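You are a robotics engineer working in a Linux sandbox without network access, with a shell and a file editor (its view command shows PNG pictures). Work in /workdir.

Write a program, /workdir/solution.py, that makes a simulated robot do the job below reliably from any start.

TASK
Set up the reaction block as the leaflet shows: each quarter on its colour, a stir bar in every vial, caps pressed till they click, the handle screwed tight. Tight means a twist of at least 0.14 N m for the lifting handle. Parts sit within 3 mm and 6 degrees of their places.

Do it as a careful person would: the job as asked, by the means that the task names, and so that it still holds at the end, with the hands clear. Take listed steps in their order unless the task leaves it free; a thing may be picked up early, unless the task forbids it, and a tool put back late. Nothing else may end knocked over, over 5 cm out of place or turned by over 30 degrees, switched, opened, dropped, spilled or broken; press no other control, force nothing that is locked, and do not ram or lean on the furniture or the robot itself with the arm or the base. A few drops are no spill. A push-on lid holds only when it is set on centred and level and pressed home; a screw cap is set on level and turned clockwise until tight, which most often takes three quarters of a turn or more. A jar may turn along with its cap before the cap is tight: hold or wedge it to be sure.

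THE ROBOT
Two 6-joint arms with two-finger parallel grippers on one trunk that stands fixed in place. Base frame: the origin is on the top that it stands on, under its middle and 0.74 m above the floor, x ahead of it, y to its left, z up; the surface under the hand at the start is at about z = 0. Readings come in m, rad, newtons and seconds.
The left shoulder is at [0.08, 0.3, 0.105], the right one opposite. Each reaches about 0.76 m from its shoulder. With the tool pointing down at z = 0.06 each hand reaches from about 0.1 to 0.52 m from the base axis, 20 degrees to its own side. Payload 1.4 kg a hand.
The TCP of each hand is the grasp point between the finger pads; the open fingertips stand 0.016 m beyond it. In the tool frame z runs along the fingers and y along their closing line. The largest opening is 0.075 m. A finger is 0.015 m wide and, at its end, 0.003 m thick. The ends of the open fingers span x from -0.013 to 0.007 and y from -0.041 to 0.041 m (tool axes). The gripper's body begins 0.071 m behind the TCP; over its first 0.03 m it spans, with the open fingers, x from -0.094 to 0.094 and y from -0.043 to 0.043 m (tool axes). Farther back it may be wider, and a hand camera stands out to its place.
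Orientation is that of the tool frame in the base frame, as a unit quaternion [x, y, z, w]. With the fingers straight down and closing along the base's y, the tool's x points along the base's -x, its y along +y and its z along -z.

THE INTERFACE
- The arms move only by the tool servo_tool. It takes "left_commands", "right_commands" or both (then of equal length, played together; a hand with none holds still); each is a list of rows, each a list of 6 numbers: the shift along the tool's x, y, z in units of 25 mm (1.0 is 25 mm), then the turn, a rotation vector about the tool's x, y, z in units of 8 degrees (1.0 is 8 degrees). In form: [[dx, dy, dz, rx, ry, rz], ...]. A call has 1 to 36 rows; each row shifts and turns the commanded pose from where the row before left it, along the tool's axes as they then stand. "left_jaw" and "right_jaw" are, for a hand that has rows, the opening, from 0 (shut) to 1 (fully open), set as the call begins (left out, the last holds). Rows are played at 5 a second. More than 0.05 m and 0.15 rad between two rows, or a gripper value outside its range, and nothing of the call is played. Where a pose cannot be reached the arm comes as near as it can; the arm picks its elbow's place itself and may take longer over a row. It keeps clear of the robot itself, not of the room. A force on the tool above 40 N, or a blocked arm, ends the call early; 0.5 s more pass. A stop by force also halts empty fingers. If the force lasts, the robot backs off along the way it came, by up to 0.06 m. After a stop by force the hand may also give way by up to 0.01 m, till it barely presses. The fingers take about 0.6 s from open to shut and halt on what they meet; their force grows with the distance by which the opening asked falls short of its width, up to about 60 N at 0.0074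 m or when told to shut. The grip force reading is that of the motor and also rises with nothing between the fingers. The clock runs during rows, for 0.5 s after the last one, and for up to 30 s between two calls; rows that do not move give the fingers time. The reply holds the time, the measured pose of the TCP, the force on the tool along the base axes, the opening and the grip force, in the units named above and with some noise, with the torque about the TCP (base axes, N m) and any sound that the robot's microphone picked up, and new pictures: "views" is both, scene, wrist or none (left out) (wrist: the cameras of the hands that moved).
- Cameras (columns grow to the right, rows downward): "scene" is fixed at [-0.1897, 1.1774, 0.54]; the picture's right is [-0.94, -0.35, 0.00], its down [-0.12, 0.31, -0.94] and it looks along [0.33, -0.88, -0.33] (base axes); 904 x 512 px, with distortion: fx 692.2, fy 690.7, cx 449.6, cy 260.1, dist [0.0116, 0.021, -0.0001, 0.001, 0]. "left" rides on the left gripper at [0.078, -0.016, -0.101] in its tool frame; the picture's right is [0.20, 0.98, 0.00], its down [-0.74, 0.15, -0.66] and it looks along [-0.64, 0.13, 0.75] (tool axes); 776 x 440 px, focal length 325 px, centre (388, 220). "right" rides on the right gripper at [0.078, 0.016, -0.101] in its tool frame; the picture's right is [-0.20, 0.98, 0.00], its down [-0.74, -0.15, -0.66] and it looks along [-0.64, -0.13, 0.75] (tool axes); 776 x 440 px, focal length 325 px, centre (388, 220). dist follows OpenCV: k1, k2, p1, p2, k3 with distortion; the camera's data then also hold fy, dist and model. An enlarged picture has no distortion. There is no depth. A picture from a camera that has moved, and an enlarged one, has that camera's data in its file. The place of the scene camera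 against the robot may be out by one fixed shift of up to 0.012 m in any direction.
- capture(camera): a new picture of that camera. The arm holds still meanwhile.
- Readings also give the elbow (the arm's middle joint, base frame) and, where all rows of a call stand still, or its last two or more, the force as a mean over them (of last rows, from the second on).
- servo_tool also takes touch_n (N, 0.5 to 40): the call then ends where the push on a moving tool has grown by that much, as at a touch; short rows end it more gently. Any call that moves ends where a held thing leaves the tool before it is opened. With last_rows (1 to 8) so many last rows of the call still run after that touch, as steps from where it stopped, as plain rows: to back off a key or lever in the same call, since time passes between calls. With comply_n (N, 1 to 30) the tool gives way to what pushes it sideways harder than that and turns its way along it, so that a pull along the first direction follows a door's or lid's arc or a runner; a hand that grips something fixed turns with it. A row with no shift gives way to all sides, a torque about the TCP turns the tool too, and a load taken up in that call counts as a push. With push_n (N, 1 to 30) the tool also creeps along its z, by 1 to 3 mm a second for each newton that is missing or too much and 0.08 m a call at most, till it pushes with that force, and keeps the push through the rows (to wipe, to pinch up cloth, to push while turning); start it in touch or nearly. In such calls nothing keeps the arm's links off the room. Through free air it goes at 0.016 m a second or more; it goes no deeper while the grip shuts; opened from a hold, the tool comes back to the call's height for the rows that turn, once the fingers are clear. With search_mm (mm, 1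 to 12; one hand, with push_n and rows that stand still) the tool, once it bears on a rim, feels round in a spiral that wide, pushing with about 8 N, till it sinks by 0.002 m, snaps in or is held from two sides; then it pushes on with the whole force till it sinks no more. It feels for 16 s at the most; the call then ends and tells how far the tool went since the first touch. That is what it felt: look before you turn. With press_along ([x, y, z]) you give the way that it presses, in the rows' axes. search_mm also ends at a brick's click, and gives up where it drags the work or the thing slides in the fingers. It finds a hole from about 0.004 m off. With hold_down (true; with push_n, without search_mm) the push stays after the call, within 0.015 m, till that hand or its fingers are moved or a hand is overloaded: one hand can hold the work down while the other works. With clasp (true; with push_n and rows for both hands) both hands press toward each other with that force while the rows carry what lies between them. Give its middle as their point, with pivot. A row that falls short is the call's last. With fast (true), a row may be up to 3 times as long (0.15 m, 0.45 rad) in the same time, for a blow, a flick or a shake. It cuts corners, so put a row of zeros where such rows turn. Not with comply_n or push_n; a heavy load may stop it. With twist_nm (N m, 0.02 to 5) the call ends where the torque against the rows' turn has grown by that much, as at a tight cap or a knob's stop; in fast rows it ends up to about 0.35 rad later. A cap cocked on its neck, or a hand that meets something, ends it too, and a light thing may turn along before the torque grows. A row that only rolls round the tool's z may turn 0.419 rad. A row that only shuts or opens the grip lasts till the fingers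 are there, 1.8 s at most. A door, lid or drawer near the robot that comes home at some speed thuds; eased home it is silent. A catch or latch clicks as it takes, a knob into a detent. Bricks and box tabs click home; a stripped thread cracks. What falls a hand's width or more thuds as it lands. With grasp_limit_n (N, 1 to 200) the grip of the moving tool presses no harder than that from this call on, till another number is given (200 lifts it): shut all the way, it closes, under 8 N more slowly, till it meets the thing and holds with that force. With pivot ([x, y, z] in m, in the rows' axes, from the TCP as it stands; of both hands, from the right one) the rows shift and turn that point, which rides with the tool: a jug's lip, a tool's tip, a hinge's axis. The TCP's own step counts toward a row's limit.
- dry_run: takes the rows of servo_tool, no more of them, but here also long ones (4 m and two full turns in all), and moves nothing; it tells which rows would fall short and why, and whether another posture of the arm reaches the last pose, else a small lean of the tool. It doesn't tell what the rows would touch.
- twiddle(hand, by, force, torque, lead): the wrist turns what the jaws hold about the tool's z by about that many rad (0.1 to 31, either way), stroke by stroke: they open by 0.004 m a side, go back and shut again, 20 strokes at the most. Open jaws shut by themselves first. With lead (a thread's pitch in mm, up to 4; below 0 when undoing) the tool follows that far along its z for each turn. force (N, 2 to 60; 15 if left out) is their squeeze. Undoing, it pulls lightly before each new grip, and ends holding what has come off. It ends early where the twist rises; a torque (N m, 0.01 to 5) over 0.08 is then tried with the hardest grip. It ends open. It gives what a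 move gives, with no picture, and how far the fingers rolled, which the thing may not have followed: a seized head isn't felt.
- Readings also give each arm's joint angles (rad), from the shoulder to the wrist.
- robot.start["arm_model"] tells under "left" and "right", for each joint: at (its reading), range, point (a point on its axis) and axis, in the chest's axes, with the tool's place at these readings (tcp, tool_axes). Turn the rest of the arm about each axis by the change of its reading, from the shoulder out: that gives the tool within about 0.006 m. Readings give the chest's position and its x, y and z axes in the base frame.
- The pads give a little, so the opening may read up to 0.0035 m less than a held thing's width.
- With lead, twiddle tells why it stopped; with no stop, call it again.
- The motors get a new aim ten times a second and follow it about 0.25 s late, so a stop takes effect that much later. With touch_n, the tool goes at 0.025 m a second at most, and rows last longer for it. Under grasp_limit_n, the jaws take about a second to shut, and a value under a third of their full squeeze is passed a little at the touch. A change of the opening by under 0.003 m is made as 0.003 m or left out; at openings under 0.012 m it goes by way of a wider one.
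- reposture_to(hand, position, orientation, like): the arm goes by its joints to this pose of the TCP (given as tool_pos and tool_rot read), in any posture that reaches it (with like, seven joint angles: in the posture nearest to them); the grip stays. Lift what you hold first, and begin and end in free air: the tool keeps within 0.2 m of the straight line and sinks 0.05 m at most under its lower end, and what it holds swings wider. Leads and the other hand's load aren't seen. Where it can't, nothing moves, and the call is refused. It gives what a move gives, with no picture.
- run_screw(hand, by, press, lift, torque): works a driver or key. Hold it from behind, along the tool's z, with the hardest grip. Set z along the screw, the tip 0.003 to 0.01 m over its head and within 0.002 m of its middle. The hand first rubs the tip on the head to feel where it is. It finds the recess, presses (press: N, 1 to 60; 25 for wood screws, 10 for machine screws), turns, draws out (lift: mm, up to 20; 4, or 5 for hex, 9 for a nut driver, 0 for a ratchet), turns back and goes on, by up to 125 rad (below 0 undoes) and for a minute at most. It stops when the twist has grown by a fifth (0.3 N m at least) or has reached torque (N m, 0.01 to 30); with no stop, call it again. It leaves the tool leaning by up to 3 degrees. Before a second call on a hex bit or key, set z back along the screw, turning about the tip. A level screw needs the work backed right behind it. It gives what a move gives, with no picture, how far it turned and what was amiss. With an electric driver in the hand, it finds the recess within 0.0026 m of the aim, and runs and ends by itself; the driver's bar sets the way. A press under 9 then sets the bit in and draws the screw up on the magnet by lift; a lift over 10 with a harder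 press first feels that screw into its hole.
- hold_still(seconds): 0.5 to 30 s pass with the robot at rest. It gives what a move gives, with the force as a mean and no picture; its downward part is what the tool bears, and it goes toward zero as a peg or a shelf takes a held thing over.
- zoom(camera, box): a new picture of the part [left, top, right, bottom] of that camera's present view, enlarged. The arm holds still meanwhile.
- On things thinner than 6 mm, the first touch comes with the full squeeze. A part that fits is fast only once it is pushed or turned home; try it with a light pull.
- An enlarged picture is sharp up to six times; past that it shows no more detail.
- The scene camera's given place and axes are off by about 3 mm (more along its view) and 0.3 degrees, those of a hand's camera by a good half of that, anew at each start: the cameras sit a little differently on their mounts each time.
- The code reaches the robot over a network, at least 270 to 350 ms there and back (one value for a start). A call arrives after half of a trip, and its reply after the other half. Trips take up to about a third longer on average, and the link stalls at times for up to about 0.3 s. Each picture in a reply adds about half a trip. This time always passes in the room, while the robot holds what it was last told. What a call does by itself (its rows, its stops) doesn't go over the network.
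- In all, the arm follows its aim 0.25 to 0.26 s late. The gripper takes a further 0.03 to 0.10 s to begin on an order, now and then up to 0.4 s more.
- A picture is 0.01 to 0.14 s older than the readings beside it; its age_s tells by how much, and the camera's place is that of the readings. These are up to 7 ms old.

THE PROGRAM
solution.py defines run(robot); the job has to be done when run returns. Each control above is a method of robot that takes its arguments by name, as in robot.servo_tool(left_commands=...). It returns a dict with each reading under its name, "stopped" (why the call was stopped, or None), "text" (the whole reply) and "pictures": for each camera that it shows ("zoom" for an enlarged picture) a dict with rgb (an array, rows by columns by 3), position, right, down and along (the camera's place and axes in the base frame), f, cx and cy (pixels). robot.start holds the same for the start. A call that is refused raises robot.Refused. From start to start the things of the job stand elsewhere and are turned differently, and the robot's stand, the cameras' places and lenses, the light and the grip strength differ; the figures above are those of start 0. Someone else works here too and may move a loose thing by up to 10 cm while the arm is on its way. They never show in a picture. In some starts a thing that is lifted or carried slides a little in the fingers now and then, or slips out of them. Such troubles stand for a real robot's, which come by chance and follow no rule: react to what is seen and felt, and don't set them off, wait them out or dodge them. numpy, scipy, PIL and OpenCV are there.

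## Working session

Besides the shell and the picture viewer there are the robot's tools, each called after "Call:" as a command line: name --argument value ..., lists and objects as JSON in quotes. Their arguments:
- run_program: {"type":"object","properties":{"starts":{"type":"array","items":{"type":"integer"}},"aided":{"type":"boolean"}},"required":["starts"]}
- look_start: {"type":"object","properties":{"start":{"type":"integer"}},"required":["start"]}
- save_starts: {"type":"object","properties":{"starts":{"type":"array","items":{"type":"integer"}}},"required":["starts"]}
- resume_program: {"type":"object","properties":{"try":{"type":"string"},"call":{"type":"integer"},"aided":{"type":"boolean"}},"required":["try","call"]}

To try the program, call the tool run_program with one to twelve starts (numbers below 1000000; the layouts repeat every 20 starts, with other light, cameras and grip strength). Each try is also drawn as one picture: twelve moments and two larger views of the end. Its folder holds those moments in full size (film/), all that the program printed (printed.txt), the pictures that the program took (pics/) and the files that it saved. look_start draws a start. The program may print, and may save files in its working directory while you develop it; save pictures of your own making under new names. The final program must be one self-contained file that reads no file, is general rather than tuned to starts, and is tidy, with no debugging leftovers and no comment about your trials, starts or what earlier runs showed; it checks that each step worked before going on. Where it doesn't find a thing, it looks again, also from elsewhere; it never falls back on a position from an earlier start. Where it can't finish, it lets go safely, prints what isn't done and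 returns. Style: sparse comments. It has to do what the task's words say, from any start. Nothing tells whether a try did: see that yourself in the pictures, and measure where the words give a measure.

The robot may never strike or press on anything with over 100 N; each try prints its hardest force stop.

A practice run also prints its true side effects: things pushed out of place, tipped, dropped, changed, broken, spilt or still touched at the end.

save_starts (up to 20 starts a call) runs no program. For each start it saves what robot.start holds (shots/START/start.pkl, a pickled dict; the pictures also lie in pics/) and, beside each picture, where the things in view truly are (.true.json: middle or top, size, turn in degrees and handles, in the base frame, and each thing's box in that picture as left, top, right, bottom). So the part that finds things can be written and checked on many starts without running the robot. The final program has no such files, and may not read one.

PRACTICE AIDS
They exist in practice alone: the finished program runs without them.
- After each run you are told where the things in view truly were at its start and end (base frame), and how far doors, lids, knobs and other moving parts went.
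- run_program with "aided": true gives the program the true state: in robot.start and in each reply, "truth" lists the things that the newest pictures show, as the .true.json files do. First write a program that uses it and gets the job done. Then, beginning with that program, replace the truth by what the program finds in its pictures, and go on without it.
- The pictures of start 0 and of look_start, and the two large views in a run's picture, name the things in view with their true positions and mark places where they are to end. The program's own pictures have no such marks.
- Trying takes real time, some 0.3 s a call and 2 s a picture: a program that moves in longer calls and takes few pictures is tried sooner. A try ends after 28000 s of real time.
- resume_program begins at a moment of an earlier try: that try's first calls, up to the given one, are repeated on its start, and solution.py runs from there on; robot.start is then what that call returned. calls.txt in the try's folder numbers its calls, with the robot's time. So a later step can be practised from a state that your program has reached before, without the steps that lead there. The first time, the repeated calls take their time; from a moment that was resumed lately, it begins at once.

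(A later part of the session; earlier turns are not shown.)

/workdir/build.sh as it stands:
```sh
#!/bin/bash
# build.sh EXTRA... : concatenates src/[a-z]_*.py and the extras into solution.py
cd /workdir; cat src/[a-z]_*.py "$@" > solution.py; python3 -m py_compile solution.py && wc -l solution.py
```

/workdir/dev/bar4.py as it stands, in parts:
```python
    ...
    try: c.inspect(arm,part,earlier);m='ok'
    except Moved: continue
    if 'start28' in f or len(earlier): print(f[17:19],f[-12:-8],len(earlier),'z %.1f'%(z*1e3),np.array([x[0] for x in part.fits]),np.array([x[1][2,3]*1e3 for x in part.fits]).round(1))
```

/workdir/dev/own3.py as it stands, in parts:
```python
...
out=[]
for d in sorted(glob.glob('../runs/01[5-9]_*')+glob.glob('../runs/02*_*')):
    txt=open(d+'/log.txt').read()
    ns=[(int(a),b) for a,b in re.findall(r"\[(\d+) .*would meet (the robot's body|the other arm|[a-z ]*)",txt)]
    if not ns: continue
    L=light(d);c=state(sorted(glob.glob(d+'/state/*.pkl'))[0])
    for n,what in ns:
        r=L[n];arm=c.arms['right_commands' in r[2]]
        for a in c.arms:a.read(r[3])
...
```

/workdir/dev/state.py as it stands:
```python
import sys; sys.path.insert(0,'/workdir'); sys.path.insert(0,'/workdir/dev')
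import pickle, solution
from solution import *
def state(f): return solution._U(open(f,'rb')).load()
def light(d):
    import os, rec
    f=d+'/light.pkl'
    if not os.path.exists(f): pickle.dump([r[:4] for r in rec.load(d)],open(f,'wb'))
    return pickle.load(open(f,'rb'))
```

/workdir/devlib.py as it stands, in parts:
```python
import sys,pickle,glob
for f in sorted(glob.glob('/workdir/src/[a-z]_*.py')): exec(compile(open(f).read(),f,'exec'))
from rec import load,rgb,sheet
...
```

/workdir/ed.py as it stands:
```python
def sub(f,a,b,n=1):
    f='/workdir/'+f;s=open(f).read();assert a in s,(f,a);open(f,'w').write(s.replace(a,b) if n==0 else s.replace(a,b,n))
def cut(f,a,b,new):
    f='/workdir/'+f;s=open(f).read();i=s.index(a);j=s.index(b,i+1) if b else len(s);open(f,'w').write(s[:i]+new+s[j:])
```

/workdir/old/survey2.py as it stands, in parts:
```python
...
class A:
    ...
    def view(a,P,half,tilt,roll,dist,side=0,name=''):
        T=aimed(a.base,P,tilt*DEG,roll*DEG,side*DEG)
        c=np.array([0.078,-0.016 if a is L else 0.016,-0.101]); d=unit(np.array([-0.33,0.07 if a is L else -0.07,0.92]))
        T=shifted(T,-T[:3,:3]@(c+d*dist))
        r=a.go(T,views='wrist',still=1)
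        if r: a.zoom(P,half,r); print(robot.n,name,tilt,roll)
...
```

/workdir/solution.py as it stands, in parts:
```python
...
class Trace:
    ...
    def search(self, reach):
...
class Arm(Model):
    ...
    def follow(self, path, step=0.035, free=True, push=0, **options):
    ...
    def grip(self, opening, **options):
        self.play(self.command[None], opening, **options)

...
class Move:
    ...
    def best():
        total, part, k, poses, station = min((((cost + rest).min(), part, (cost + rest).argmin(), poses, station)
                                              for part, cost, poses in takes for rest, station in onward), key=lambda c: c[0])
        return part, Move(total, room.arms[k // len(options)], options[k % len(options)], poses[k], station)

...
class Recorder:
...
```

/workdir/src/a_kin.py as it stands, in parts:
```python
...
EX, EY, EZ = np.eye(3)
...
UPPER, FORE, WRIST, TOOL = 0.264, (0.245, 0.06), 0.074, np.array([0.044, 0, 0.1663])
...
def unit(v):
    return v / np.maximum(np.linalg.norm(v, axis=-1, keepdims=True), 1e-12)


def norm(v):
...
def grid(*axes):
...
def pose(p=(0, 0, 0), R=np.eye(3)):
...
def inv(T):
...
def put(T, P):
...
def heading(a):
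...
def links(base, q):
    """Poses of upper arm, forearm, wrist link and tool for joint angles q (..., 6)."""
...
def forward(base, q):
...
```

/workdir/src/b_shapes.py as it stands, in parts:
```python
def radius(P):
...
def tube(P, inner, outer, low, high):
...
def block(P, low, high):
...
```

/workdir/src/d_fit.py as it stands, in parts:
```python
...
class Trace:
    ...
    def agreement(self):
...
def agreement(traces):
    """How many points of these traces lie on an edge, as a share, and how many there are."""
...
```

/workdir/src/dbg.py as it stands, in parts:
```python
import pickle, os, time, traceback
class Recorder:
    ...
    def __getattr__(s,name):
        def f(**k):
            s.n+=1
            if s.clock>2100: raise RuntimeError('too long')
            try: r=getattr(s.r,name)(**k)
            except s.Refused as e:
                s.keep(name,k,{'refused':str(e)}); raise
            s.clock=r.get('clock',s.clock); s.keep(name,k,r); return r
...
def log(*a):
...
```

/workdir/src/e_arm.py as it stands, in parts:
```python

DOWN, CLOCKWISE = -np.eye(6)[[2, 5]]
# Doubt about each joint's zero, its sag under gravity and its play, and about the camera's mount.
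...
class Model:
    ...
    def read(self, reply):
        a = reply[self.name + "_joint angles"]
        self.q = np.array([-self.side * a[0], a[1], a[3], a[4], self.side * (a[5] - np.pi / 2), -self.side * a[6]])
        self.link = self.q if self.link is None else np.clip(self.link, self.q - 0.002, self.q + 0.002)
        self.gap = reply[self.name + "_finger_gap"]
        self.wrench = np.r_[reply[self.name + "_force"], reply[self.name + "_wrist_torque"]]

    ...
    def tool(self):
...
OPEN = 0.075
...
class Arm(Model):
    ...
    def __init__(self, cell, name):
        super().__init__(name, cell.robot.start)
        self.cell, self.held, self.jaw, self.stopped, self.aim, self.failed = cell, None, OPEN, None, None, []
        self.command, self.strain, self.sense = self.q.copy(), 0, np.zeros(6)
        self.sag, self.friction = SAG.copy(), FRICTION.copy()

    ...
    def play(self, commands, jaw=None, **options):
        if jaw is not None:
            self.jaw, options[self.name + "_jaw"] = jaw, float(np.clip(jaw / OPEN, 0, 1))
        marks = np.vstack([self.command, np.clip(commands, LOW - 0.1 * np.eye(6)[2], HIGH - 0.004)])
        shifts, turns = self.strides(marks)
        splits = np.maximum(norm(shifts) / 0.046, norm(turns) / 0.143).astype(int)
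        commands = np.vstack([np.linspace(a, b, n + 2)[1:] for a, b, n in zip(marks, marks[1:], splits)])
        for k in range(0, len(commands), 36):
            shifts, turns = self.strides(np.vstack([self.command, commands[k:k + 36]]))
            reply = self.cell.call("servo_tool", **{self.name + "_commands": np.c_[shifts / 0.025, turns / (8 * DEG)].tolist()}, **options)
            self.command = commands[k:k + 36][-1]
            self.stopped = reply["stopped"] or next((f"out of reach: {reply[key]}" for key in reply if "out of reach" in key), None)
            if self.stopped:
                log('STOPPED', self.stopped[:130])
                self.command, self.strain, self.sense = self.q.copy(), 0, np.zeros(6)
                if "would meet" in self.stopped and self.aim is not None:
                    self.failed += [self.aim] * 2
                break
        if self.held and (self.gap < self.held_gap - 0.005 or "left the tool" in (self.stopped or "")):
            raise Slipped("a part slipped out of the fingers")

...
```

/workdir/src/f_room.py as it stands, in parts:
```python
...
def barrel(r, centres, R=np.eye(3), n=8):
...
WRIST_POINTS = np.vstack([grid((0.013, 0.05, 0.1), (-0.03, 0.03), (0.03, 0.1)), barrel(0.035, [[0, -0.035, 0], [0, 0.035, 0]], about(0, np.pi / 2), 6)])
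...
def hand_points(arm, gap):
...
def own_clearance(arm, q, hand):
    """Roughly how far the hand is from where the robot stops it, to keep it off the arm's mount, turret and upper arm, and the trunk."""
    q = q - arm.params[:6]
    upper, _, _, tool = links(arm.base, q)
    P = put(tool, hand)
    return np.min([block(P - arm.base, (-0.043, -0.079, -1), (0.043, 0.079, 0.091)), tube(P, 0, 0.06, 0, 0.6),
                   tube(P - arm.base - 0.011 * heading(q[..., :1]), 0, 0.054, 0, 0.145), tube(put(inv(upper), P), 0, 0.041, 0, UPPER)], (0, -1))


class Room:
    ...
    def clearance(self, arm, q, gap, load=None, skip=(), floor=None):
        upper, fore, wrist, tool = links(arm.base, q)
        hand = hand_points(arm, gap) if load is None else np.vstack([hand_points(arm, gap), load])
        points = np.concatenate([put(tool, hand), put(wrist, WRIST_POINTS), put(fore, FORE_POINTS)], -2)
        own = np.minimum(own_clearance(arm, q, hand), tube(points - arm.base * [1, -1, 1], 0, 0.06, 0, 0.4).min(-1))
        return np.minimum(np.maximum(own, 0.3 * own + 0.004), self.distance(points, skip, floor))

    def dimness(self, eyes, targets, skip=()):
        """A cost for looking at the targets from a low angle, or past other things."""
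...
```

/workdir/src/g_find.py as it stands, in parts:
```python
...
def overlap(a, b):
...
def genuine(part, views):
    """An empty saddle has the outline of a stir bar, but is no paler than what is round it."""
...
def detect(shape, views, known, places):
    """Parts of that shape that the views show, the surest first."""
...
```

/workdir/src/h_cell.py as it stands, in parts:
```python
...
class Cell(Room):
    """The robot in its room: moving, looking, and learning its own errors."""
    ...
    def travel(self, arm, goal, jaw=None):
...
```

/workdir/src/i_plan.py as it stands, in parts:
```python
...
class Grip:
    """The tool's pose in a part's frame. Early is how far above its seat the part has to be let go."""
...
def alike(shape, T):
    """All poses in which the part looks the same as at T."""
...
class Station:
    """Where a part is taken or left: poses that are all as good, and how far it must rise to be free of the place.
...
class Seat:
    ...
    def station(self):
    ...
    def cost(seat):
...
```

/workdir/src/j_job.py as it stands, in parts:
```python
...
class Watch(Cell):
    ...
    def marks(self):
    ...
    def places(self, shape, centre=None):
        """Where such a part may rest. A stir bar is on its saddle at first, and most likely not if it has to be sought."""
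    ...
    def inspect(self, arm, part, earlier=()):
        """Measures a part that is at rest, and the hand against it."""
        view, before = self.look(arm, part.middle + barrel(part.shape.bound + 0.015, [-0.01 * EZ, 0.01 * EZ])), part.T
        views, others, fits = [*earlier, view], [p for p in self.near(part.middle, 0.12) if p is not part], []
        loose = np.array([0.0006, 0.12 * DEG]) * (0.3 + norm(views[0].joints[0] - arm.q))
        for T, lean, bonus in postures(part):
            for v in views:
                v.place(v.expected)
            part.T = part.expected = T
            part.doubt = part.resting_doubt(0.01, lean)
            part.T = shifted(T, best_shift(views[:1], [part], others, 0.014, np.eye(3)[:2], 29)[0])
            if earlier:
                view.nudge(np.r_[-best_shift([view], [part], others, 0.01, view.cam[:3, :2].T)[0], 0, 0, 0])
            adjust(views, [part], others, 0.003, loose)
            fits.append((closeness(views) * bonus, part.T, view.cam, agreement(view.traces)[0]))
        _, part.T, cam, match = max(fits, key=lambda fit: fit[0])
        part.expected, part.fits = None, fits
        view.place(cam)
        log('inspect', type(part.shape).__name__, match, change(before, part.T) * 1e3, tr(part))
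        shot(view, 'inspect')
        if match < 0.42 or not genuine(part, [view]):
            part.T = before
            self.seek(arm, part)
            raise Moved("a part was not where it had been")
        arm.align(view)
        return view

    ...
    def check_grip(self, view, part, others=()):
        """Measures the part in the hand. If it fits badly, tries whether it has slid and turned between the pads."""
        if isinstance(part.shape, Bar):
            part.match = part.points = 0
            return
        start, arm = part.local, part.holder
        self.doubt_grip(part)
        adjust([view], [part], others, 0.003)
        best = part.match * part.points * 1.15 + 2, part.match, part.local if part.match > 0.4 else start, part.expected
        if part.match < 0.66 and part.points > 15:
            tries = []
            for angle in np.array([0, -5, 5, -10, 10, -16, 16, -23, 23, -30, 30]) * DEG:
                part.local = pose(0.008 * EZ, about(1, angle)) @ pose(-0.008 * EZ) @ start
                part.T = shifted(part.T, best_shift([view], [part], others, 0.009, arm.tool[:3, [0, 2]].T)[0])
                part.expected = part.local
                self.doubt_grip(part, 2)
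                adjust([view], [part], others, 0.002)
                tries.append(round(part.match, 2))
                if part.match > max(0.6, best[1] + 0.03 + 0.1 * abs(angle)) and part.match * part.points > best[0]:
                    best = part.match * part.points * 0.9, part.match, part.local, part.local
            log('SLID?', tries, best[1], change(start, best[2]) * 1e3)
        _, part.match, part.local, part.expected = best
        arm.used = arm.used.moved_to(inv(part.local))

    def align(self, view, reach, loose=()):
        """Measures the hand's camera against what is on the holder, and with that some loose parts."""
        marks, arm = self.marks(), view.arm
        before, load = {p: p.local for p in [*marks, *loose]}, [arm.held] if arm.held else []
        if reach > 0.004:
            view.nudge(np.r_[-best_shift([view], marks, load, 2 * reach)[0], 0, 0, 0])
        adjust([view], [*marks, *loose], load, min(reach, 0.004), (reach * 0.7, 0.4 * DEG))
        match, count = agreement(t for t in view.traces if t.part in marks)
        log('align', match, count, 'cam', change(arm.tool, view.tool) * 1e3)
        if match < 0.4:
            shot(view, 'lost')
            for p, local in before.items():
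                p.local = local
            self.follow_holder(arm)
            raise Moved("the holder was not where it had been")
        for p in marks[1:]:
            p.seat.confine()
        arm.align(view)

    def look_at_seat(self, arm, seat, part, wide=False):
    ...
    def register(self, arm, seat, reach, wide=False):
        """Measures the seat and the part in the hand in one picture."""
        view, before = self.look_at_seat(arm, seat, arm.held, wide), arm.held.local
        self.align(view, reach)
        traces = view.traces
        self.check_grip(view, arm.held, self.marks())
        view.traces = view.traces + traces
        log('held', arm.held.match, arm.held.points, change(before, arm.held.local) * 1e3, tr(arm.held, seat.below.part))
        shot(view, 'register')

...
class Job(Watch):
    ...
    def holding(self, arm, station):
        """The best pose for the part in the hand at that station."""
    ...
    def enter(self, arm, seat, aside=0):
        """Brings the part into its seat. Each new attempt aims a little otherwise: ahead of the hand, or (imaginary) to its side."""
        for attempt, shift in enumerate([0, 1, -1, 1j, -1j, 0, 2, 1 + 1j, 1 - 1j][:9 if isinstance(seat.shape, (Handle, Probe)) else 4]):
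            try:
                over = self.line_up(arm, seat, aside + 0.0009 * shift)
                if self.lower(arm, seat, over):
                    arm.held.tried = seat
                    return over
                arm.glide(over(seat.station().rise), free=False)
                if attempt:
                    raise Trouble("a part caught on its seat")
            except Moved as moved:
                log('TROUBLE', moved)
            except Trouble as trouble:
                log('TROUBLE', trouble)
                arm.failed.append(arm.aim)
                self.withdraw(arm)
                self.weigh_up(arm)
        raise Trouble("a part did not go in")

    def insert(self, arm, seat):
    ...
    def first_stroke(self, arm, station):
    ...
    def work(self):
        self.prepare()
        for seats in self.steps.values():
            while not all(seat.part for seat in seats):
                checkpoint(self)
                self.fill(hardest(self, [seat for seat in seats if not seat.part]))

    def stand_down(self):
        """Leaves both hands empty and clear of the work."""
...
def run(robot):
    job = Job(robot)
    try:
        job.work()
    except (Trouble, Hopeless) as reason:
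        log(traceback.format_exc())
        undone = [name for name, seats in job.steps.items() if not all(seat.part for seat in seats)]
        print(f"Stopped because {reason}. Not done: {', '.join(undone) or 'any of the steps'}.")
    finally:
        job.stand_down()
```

```bash
cd /workdir/dev; cat > own4.py <<'E'
from state import *
import glob,re
np.set_printoptions(precision=1,suppress=True,linewidth=220)
for d in sorted(sum((glob.glob('../runs/'+a+'_start*') for a in sys.argv[1:]),[])):
    txt=open(d+'/log.txt').read()
    ns=[(int(a),b) for a,b in re.findall(r"\[(\d+) .*would meet (the robot's body|the other arm|[a-z ]*)",txt)]
    if not ns: continue
    L=light(d);c=state(sorted(glob.glob(d+'/state/*.pkl'))[0])
    for n,what in ns:
        r=L[n];arm=c.arms['right_commands' in r[2]]
        for a in c.arms:a.read(r[3])
        q=arm.q;upper,fore,wrist,tool=links(arm.base,q);H=hand_points(arm,arm.gap);P=put(tool,H);W=put(wrist,WRIST_POINTS)
        ds=[block(P-arm.base,(-0.043,-0.079,-1),(0.043,0.079,0.091)),tube(P,0,0.06,0,0.6),tube(P-arm.base-0.011*heading(q[...,:1]),0,0.054,0,0.145),tube(put(inv(upper),P),0,0.041,0,UPPER),tube(P-arm.base*[1,-1,1],0,.06,0,.4)]
        print(d[8:],n,what[4:9],arm.name[0],'q',np.degrees(arm.q),'tcp',tool[:3,3]*1e3,'own',np.array([x.min()*1e3 for x in ds]),'at',H[np.min(ds,0).argmin()]*1e3,'wrist',np.array([tube(put(inv(upper),W),0,.041,0,UPPER).min(),tube(W-arm.base*[1,-1,1],0,.06,0,.4).min()])*1e3)
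E
python3 own4.py 020
```

```text
020_start60 530 robot r q [ 25.  -32.9 141.   70.5  -0.7  25.1] tcp [ 138.4 -245.1   66.2] own [ 27.  157.8   3.9  12.9 440.2] at [  9. -43. -71.] wrist [128.5 454.4]
020_start60 532 robot r q [ 25.  -32.9 141.   70.5  -0.7  25.1] tcp [ 138.4 -245.1   66.2] own [ 27.  157.8   3.9  12.9 440.2] at [  9. -43. -71.] wrist [128.5 454.4]
020_start60 533 robot r q [ 25.  -32.9 141.   70.5  -0.7  25.1] tcp [ 138.4 -245.1   66.2] own [ 27.  157.8   3.9  12.9 440.2] at [  9. -43. -71.] wrist [128.5 454.4]
020_start60 534 robot r q [ 25.  -32.9 141.   70.5  -0.7  25.1] tcp [ 138.4 -245.1   66.2] own [ 27.  157.8   3.9  12.9 440.2] at [  9. -43. -71.] wrist [128.5 454.4]
020_start60 535 robot r q [ 24.3 -32.8 141.   70.6  -0.3  25.1] tcp [ 138.1 -245.2   66.2] own [ 26.4 157.5   3.4  12.2 440.7] at [  9. -43. -71.] wrist [128.5 457.1]
020_start60 536 robot r q [ 24.3 -32.8 141.   70.6  -0.4  25.1] tcp [ 138.2 -245.5   66.2] own [ 26.5 157.6   3.4  12.4 440.9] at [  9. -43. -71.] wrist [128.5 457.1]
020_start60 538 robot r q [ 24.3 -32.8 141.1  70.6  -0.4  25.1] tcp [ 137.7 -245.8   65.8] own [ 26.1 157.6   3.1  11.9 441. ] at [  9. -43. -71.] wrist [128.2 457.1]
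020_start60 546 robot l q [-77.6  45.4  63.   49.1 -24.2  60. ] tcp [ 141.6 -226.1   38.8] own [327.  145.2 373.9 183.2   0.1] at [-94.   23.1 -57. ] wrist [143.1  39.1]
020_start60 556 robot r q [ -5.2 -12.2 144.   68.5  16.2  19.6] tcp [ 133.5 -245.9   43.7] own [ 10.3 170.5  -1.2   9.2 449.9] at [  7.  -39.6 -47. ] wrist [120.5 539.4]
```

```bash
cd /workdir; python3 - <<'E'
import sys; sys.path.insert(0,'/workdir')
from ed import *
J='src/j_job.py'
sub(J,"part.expected, part.fits = None, fits","part.expected = None",1)
sub(J,"            tries = []\n            for angle","            for angle",1)
sub(J,"                tries.append(round(part.match, 2))\n","",1)
sub(J,"log('SLID?', tries, best[1]","log('SLID?', best[1]",1)
sub(J,'''        view, before = self.look_at_seat(arm, seat, arm.held, wide), arm.held.local
        self.align(view, reach)
        traces = view.traces
        self.check_grip(view, arm.held, self.marks())
        view.traces = view.traces + traces
''','''        view = self.look_at_seat(arm, seat, arm.held, wide)
        self.align(view, reach)
        before, traces = arm.held.local, view.traces  #dbg
        self.check_grip(view, arm.held, self.marks())
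        view.traces = view.traces + traces  #dbg
''',1)
sub(J,'''            except Moved as moved:
                log('TROUBLE', moved)
            except Trouble as trouble:
                log('TROUBLE', trouble)
''','''            except Moved:
                log('TROUBLE', sys.exc_info()[1])
                continue
            except Trouble:
                log('TROUBLE', sys.exc_info()[1])
''',1)
sub(J,'''    except (Trouble, Hopeless) as reason:
        log(traceback.format_exc())
        undone = [name for name, seats in job.steps.items() if not all(seat.part for seat in seats)]
        print(f"Stopped because {reason}. Not done: {', '.join(undone) or 'any of the steps'}.")
    finally:
        job.stand_down()''','''    except Exception as reason:
        log(traceback.format_exc())
        undone = [name for name, seats in job.steps.items() if not all(seat.part for seat in seats)]
        print(f"Stopped: {reason}. Not done: {', '.join(undone) or 'any of the steps'}.")
    job.stand_down()''',1)
sub('src/dbg.py','import pickle, os, time, traceback','import pickle, os, sys, time, traceback',1)
E
cat > final.py <<'E'
"""Builds the finished solution.py from src/: drops the development log lines."""
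import ast, glob, re, sys
text = ''
for f in sorted(glob.glob('/workdir/src/[a-z]_*.py')):
    text += open(f).read().strip('\n') + '\n\n\n'
lines = text.split('\n'); drop = {i for i, l in enumerate(lines) if l.endswith('#dbg')}
debug = lambda n: isinstance(n, ast.Expr) and isinstance(n.value, ast.Call) and getattr(n.value.func, 'id', '') in ('log', 'shot', 'checkpoint', 'dump')
for n in ast.walk(ast.parse(text)):
    if debug(n) or isinstance(n, ast.If) and not n.orelse and all(map(debug, n.body)):
        drop |= set(range(n.lineno - 1, n.end_lineno))
out = '\n'.join(l.rstrip() for i, l in enumerate(lines) if i not in drop)
out = re.sub(r'\n{4,}', '\n\n\n', out).rstrip() + '\n'
ast.parse(out)
assert not re.search(r'\b(REC|traceback|sys|shot|checkpoint|tr)\b[.(]|[^.]\blog\(', out)
open(sys.argv[1] if len(sys.argv) > 1 else '/workdir/solution.py', 'w').write(out)
print(len(out.split('\n')), 'lines; longest', max(map(len, out.split('\n'))))
E
python3 final.py /tmp/f.py; cat > dev/lint.py <<'E'
import ast,sys,builtins,re,collections
src=open(sys.argv[1]).read();t=ast.parse(src)
words=collections.Counter(re.findall(r'[A-Za-z_]\w*',re.sub(r'""".*?"""|#.*','',src,flags=re.S if 0 else 0)))
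for n in ast.walk(t):
    if isinstance(n,(ast.FunctionDef,ast.ClassDef)) and words[n.name]<2 and not n.name.startswith('__'): print('unused def',n.name)
    if isinstance(n,ast.FunctionDef):
        st={x.id for x in ast.walk(n) if isinstance(x,ast.Name) and isinstance(x.ctx,ast.Store)}|{a.arg for a in n.args.args}
        ld={x.id for x in ast.walk(n) if isinstance(x,ast.Name) and isinstance(x.ctx,ast.Load)}
        u=st-ld-{'_','self'}
        if u: print('unused in',n.name,u)
loads={x.id for x in ast.walk(t) if isinstance(x,ast.Name) and isinstance(x.ctx,ast.Load)}
al={x.attr for x in ast.walk(t) if isinstance(x,ast.Attribute) and isinstance(x.ctx,ast.Load)}
stores={x.id for x in ast.walk(t) if isinstance(x,ast.Name) and isinstance(x.ctx,ast.Store)}
print('never read',stores-loads-al-{'_'}, {x.attr for x in ast.walk(t) if isinstance(x,ast.Attribute) and isinstance(x.ctx,ast.Store)}-al)
defs=stores|{n.name for n in ast.walk(t) if isinstance(n,(ast.FunctionDef,ast.ClassDef))}|{a.arg for a in ast.walk(t) if isinstance(a,ast.arg)}|{(a.asname or a.name) for a in ast.walk(t) if isinstance(a,ast.alias)}|{h.name for h in ast.walk(t) if isinstance(h,ast.ExceptHandler)}
print('undefined',loads-defs-set(dir(builtins)))
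print('long',[i+1 for i,l in enumerate(src.split('\n')) if len(l)>150])
E
python3 dev/lint.py /tmp/f.py; grep -n "#" /tmp/f.py
```

```text
2398 lines; longest 155
unused in edges {'eye'}
unused in clearance {'upper'}
unused in align {'count'}
never read {'CLOCKWISE'} {'wrench', 'jaw'}
undefined set()
long [963, 964, 1632]
14:# Arm joints: azimuth, shoulder, elbow, wrist pitch, wrist yaw, roll.
710:# Doubt about each joint's zero, its sag under gravity and its play, and about the camera's mount.
1409:# Places from which each hand looks over the table: radius, azimuth, height, tilt, roll.
2107:            # The fingertips have met the ground, so the part lies higher than it seemed.
```

```bash
cd /workdir; sed -n '963,964p;1632p' /tmp/f.py; python3 - <<'E'
import sys; sys.path.insert(0,'/workdir')
from ed import *
sub('src/f_room.py',"upper, fore, wrist, tool = links(arm.base, q)\n        hand =","_, fore, wrist, tool = links(arm.base, q)\n        hand =",1)
sub('src/j_job.py',"match, count = agreement(t for t in view.traces if t.part in marks)\n        log('align', match, count,","match = agreement(t for t in view.traces if t.part in marks)[0]\n        log('align', match,",1)
A='src/e_arm.py'
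sub(A,"DOWN, CLOCKWISE = -np.eye(6)[[2, 5]]","DOWN = -np.eye(6)[2]",1)
sub(A,'''reply[self.name + "_wrist_torque"]]''','''reply[self.name + "_wrist_torque"]]  #dbg''',1)
sub(A,"self.cell, self.held, self.jaw, self.stopped, self.aim, self.failed = cell, None, OPEN, None, None, []","self.cell, self.held, self.stopped, self.aim, self.failed = cell, None, None, None, []",1)
sub(A,'''self.jaw, options[self.name + "_jaw"] = jaw, float(''','''options[self.name + "_jaw"] = float(''',1)
E
grep -n "\.jaw" src/*.py; python3 final.py /tmp/f.py;python3 dev/lint.py /tmp/f.py; awk 'length>140' /tmp/f.py | wc -l;  awk 'length>130' /tmp/f.py | wc -l
```

```text
CAMERA_POINTS = np.vstack([grid((0.064, 0.079, 0.094), (-0.031, -0.016, 0), (-0.087, -0.102, -0.118)), grid((0.025, 0.045), (-0.02, 0), (-0.095, -0.115))])
WRIST_POINTS = np.vstack([grid((0.013, 0.05, 0.1), (-0.03, 0.03), (0.03, 0.1)), barrel(0.035, [[0, -0.035, 0], [0, 0.035, 0]], about(0, np.pi / 2), 6)])
        faces = [all_round([x, y, 0.017], about(0, flip * DEG), 0.0336) for x, y in ((-0.018, 0), (0.006, 0.024), (0.006, -0.024)) for flip in (-90, 90)]
2397 lines; longest 155
unused in edges {'eye'}
never read set() set()
undefined set()
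long [962, 963, 1631]
16
36
```

```bash
cd /workdir; for f in src/[a-j]_*.py; do awk -v f=$f 'length>140 && $0 !~ /log\(/ {print f":"NR": "$0}' $f; done
```

```text
src/b_shapes.py:130:         out = [circle(self.arc, z, 14, face, paint, (-PITCH_CIRCLE, 0), -half, 2 * half) for z, face in ((0.0003, UPWARD), (0.0336, INWARD))]
src/d_fit.py:148:     votes = np.concatenate([t.strength * np.exp(-0.5 * (t.misfit()[0] / (0.0001 + 0.5 / t.scale)) ** 2) for v in views for t in v.traces] + [[]])
src/f_room.py:17: CAMERA_POINTS = np.vstack([grid((0.064, 0.079, 0.094), (-0.031, -0.016, 0), (-0.087, -0.102, -0.118)), grid((0.025, 0.045), (-0.02, 0), (-0.095, -0.115))])
src/f_room.py:18: WRIST_POINTS = np.vstack([grid((0.013, 0.05, 0.1), (-0.03, 0.03), (0.03, 0.1)), barrel(0.035, [[0, -0.035, 0], [0, 0.035, 0]], about(0, np.pi / 2), 6)])
src/f_room.py:47:                    tube(P - arm.base - 0.011 * heading(q[..., :1]), 0, 0.054, 0, 0.145), tube(put(inv(upper), P), 0, 0.041, 0, UPPER)], (0, -1))
src/g_find.py:257:         if part.match > 0.42 and part.score > shape.least and genuine(part, views) and not any(overlap(other, part) for other in kept + known):
src/h_cell.py:107:         self.travel(arm, q[(3 * radius(unit(eyes - target)) + self.dimness(eyes, target + 0.04 * EZ, skip) + 0.08 * norm(q - arm.angles)).argmin()])
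src/i_plan.py:41:     return Grip(heading(np.array(way)) * (inner + outer) / 2 + EZ * top, way + flip * np.pi, tilt, pad, outer - inner, slack, cost, early, True)
src/i_plan.py:49:         return [wall_grip(0.0, flip, t, shape.inner, shape.outer, shape.height, 0.015, 0.008, early=0.007) for flip in (0, 1) for t in tilts(0, 45)]
src/i_plan.py:53:         flats = [all_round([0.0001, side * 0.006, 0.017], about(2, (side * 45 + flip) * DEG), 0.057, 0.007) for side in (-1, 1) for flip in (-90, 90)]
src/i_plan.py:54:         faces = [all_round([x, y, 0.017], about(0, flip * DEG), 0.0336) for x, y in ((-0.018, 0), (0.006, 0.024), (0.006, -0.024)) for flip in (-90, 90)]
src/i_plan.py:102:         return Station(part.shape, alike(part.shape, part.T), station.rise - (part.T - part.tried.T)[2, 3].clip(0, 0.008), False, station.skip)
src/j_job.py:42:                 self.parts += detect(shape, views, [p for p in self.parts if not isinstance(p.shape, Leaflet)], self.places(shape))[:missing]
src/j_job.py:79:             novelty = norm(eyes[:, None] - [v.eye for v in views]).min(1).clip(0, 0.1) - 0.03 * self.dimness(eyes, centre + 0.03 * EZ, [part])
src/j_job.py:348:         costs = [rate(self, arm, part, s, [arm.used])[0][0] + 6 * ramp(s.after.poses[0, 2, 2], 1, 0.9) + 2 * (s.after is not s) for s in stations]
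src/j_job.py:371:         spin = pose(part.shape.bias * EX) @ inv(seat.T) @ (self.first_stroke if isinstance(seat.shape, Handle) else self.holding)(arm, station)
```

```bash
cd /workdir; python3 - <<'E'
import sys; sys.path.insert(0,'/workdir')
from ed import *
sub('src/b_shapes.py',"-half, 2 * half) for z, face in ((0.0003","-half, 2 * half)\n               for z, face in ((0.0003",1)
sub('src/d_fit.py',"** 2) for v in views for t in v.traces] + [[]])","** 2)\n                            for v in views for t in v.traces] + [[]])",1)
F='src/f_room.py'
sub(F,"(-0.087, -0.102, -0.118)), grid(","(-0.087, -0.102, -0.118)),\n                           grid(",1)
sub(F,"(0.03, 0.1)), barrel(","(0.03, 0.1)),\n                          barrel(",1)
sub(F,'''    """Roughly how far the hand is from where the robot stops it, to keep it off the arm's mount, turret and upper arm, and the trunk."""''','''    """Roughly how far the hand keeps from the arm's mount, turret and upper arm, and from the trunk, as the motors see it."""''',1)
sub(F,'''    return np.min([block(P - arm.base, (-0.043, -0.079, -1), (0.043, 0.079, 0.091)), tube(P, 0, 0.06, 0, 0.6),
                   tube(P - arm.base - 0.011 * heading(q[..., :1]), 0, 0.054, 0, 0.145), tube(put(inv(upper), P), 0, 0.041, 0, UPPER)], (0, -1))
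''','''    return np.min([block(P - arm.base, (-0.043, -0.079, -1), (0.043, 0.079, 0.091)),
                   tube(P - arm.base - 0.011 * heading(q[..., :1]), 0, 0.054, 0, 0.145),
                   tube(put(inv(upper), P), 0, 0.041, 0, UPPER), tube(P, 0, 0.06, 0, 0.6)], (0, -1))
''',1)
sub('src/g_find.py','''        if part.match > 0.42 and part.score > shape.least and genuine(part, views) and not any(overlap(other, part) for other in kept + known):
''','''        sure = part.match > 0.42 and part.score > shape.least and genuine(part, views)
        if sure and not any(overlap(other, part) for other in kept + known):
''',1)
sub('src/h_cell.py','''        self.travel(arm, q[(3 * radius(unit(eyes - target)) + self.dimness(eyes, target + 0.04 * EZ, skip) + 0.08 * norm(q - arm.angles)).argmin()])
''','''        cost = 3 * radius(unit(eyes - target)) + self.dimness(eyes, target + 0.04 * EZ, skip) + 0.08 * norm(q - arm.angles)
        self.travel(arm, q[cost.argmin()])
''',1)
I='src/i_plan.py'
sub(I,'''    return Grip(heading(np.array(way)) * (inner + outer) / 2 + EZ * top, way''','''    point = heading(np.array(way)) * (inner + outer) / 2 + EZ * top
    return Grip(point, way''',1)
sub(I,"early=0.007) for flip in (0, 1)","early=0.007)\n                for flip in (0, 1)",1)
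sub(I,"0.057, 0.007) for side","0.057, 0.007)\n                 for side",1)
sub(I,"0.0336) for x, y in","0.0336)\n                 for x, y in",1)
sub(I,'''        return Station(part.shape, alike(part.shape, part.T), station.rise - (part.T - part.tried.T)[2, 3].clip(0, 0.008), False, station.skip)
''','''        rise = station.rise - (part.T - part.tried.T)[2, 3].clip(0, 0.008)
        return Station(part.shape, alike(part.shape, part.T), rise, False, station.skip)
''',1)
J='src/j_job.py'
sub(J,'''                self.parts += detect(shape, views, [p for p in self.parts if not isinstance(p.shape, Leaflet)], self.places(shape))[:missing]
''','''                known = [p for p in self.parts if not isinstance(p.shape, Leaflet)]
                self.parts += detect(shape, views, known, self.places(shape))[:missing]
''',1)
sub(J,'''.min(1).clip(0, 0.1) - 0.03 * self.dimness(eyes, centre + 0.03 * EZ, [part])
''','''.min(1).clip(0, 0.1)
            novelty -= 0.03 * self.dimness(eyes, centre + 0.03 * EZ, [part])
''',1)
sub(J,"+ 2 * (s.after is not s) for s in stations]","+ 2 * (s.after is not s)\n                 for s in stations]",1)
sub(J,'''        spin = pose(part.shape.bias * EX) @ inv(seat.T) @ (self.first_stroke if isinstance(seat.shape, Handle) else self.holding)(arm, station)
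''','''        goal = self.first_stroke(arm, station) if isinstance(seat.shape, Handle) else self.holding(arm, station)
        spin = pose(part.shape.bias * EX) @ inv(seat.T) @ goal
''',1)
s=open('src/a_kin.py').read()
open('src/a_kin.py','w').write('''"""Sets up the reaction block: ring, quarters, handle, vials, stir bars, caps and probe, in the leaflet's order.

The hand cameras find the parts and measure the arms' errors against the holder. Each part is measured again before
it is taken, in the hand over its seat, and once it is let go.
"""
'''+s)
E
cat > dev/x_chaos.py <<'E'
_run=run
RNG=np.random.default_rng()
_move=Cell.move
def _chaos(self,arm,path,jaw=None):
    part=arm.held
    if part and not getattr(part,'rolled',False):
        part.rolled=True
        if RNG.random()<CHANCE.get(type(part.shape).__name__,.15):
            tools=forward(arm.base,path);run_=np.r_[0,np.cumsum(norm(np.diff(tools[:,:3,3],axis=0)))]
            far=RNG.uniform(0,.1) if RNG.random()<.8 else RNG.uniform(0,run_[-1])
            arm.follow(path[:max(2,np.searchsorted(run_,far))])
            log('CHAOS',type(part.shape).__name__,part.middle*1e3)
            arm.held=None;arm.grip(arm.used.opening);arm.held=part;arm.grip(0)
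            log('CHAOS still held')
    _move(self,arm,path,jaw)
Cell.move=_chaos
CHANCE={'Ring':.25,'Handle':.4,'Probe':.5,'Quarter':.15,'Vial':.15,'Cap':.17,'Bar':.15}
def run(robot):
    robot=Recorder(robot)
    try: _run(robot);log('DONE')
    except Exception: log(traceback.format_exc());print('FAILED')
E
python3 final.py; python3 dev/lint.py solution.py; cp solution.py old/final_021.py; head -22 solution.py; tail -25 solution.py
```

```text
2418 lines; longest 140
unused in edges {'eye'}
never read set() set()
undefined set()
long []
"""Sets up the reaction block: ring, quarters, handle, vials, stir bars, caps and probe, in the leaflet's order.

The hand cameras find the parts and measure the arms' errors against the holder. Each part is measured again before
it is taken, in the hand over its seat, and once it is let go.
"""
import contextlib
import copy
import functools
import itertools

import cv2
import numpy as np
from scipy.optimize import least_squares
from scipy.spatial.transform import Rotation

DEG = np.pi / 180
EX, EY, EZ = np.eye(3)

# Arm joints: azimuth, shoulder, elbow, wrist pitch, wrist yaw, roll.
SHOULDER = (0.02, 0.1051)
UPPER, FORE, WRIST, TOOL = 0.264, (0.245, 0.06), 0.074, np.array([0.044, 0, 0.1663])
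LOW = np.array([-2.5, -1.2, 0.72, -1.5, -1.45, -2.05])
        self.prepare()
        for seats in self.steps.values():
            while not all(seat.part for seat in seats):
                self.fill(hardest(self, [seat for seat in seats if not seat.part]))

    def stand_down(self):
        """Leaves both hands empty and clear of the work."""
        for arm in self.arms:
            for step in (self.empty, self.empty, self.release):
                with contextlib.suppress(Trouble, Slipped):
                    if arm.held:
                        step(arm)
        for arm in self.arms:
            with contextlib.suppress(Trouble):
                self.park(arm)


def run(robot):
    job = Job(robot)
    try:
        job.work()
    except Exception as reason:
        undone = [name for name, seats in job.steps.items() if not all(seat.part for seat in seats)]
        print(f"Stopped: {reason}. Not done: {', '.join(undone) or 'any of the steps'}.")
    job.stand_down()
```

```bash
cd /workdir; ./build.sh src/dbg.py dev/x_chaos.py; sed -i 's/s.clock>2100/s.clock>2700/' src/dbg.py; ./build.sh src/dbg.py dev/x_chaos.py
```

```text
2541 solution.py
2541 solution.py
```

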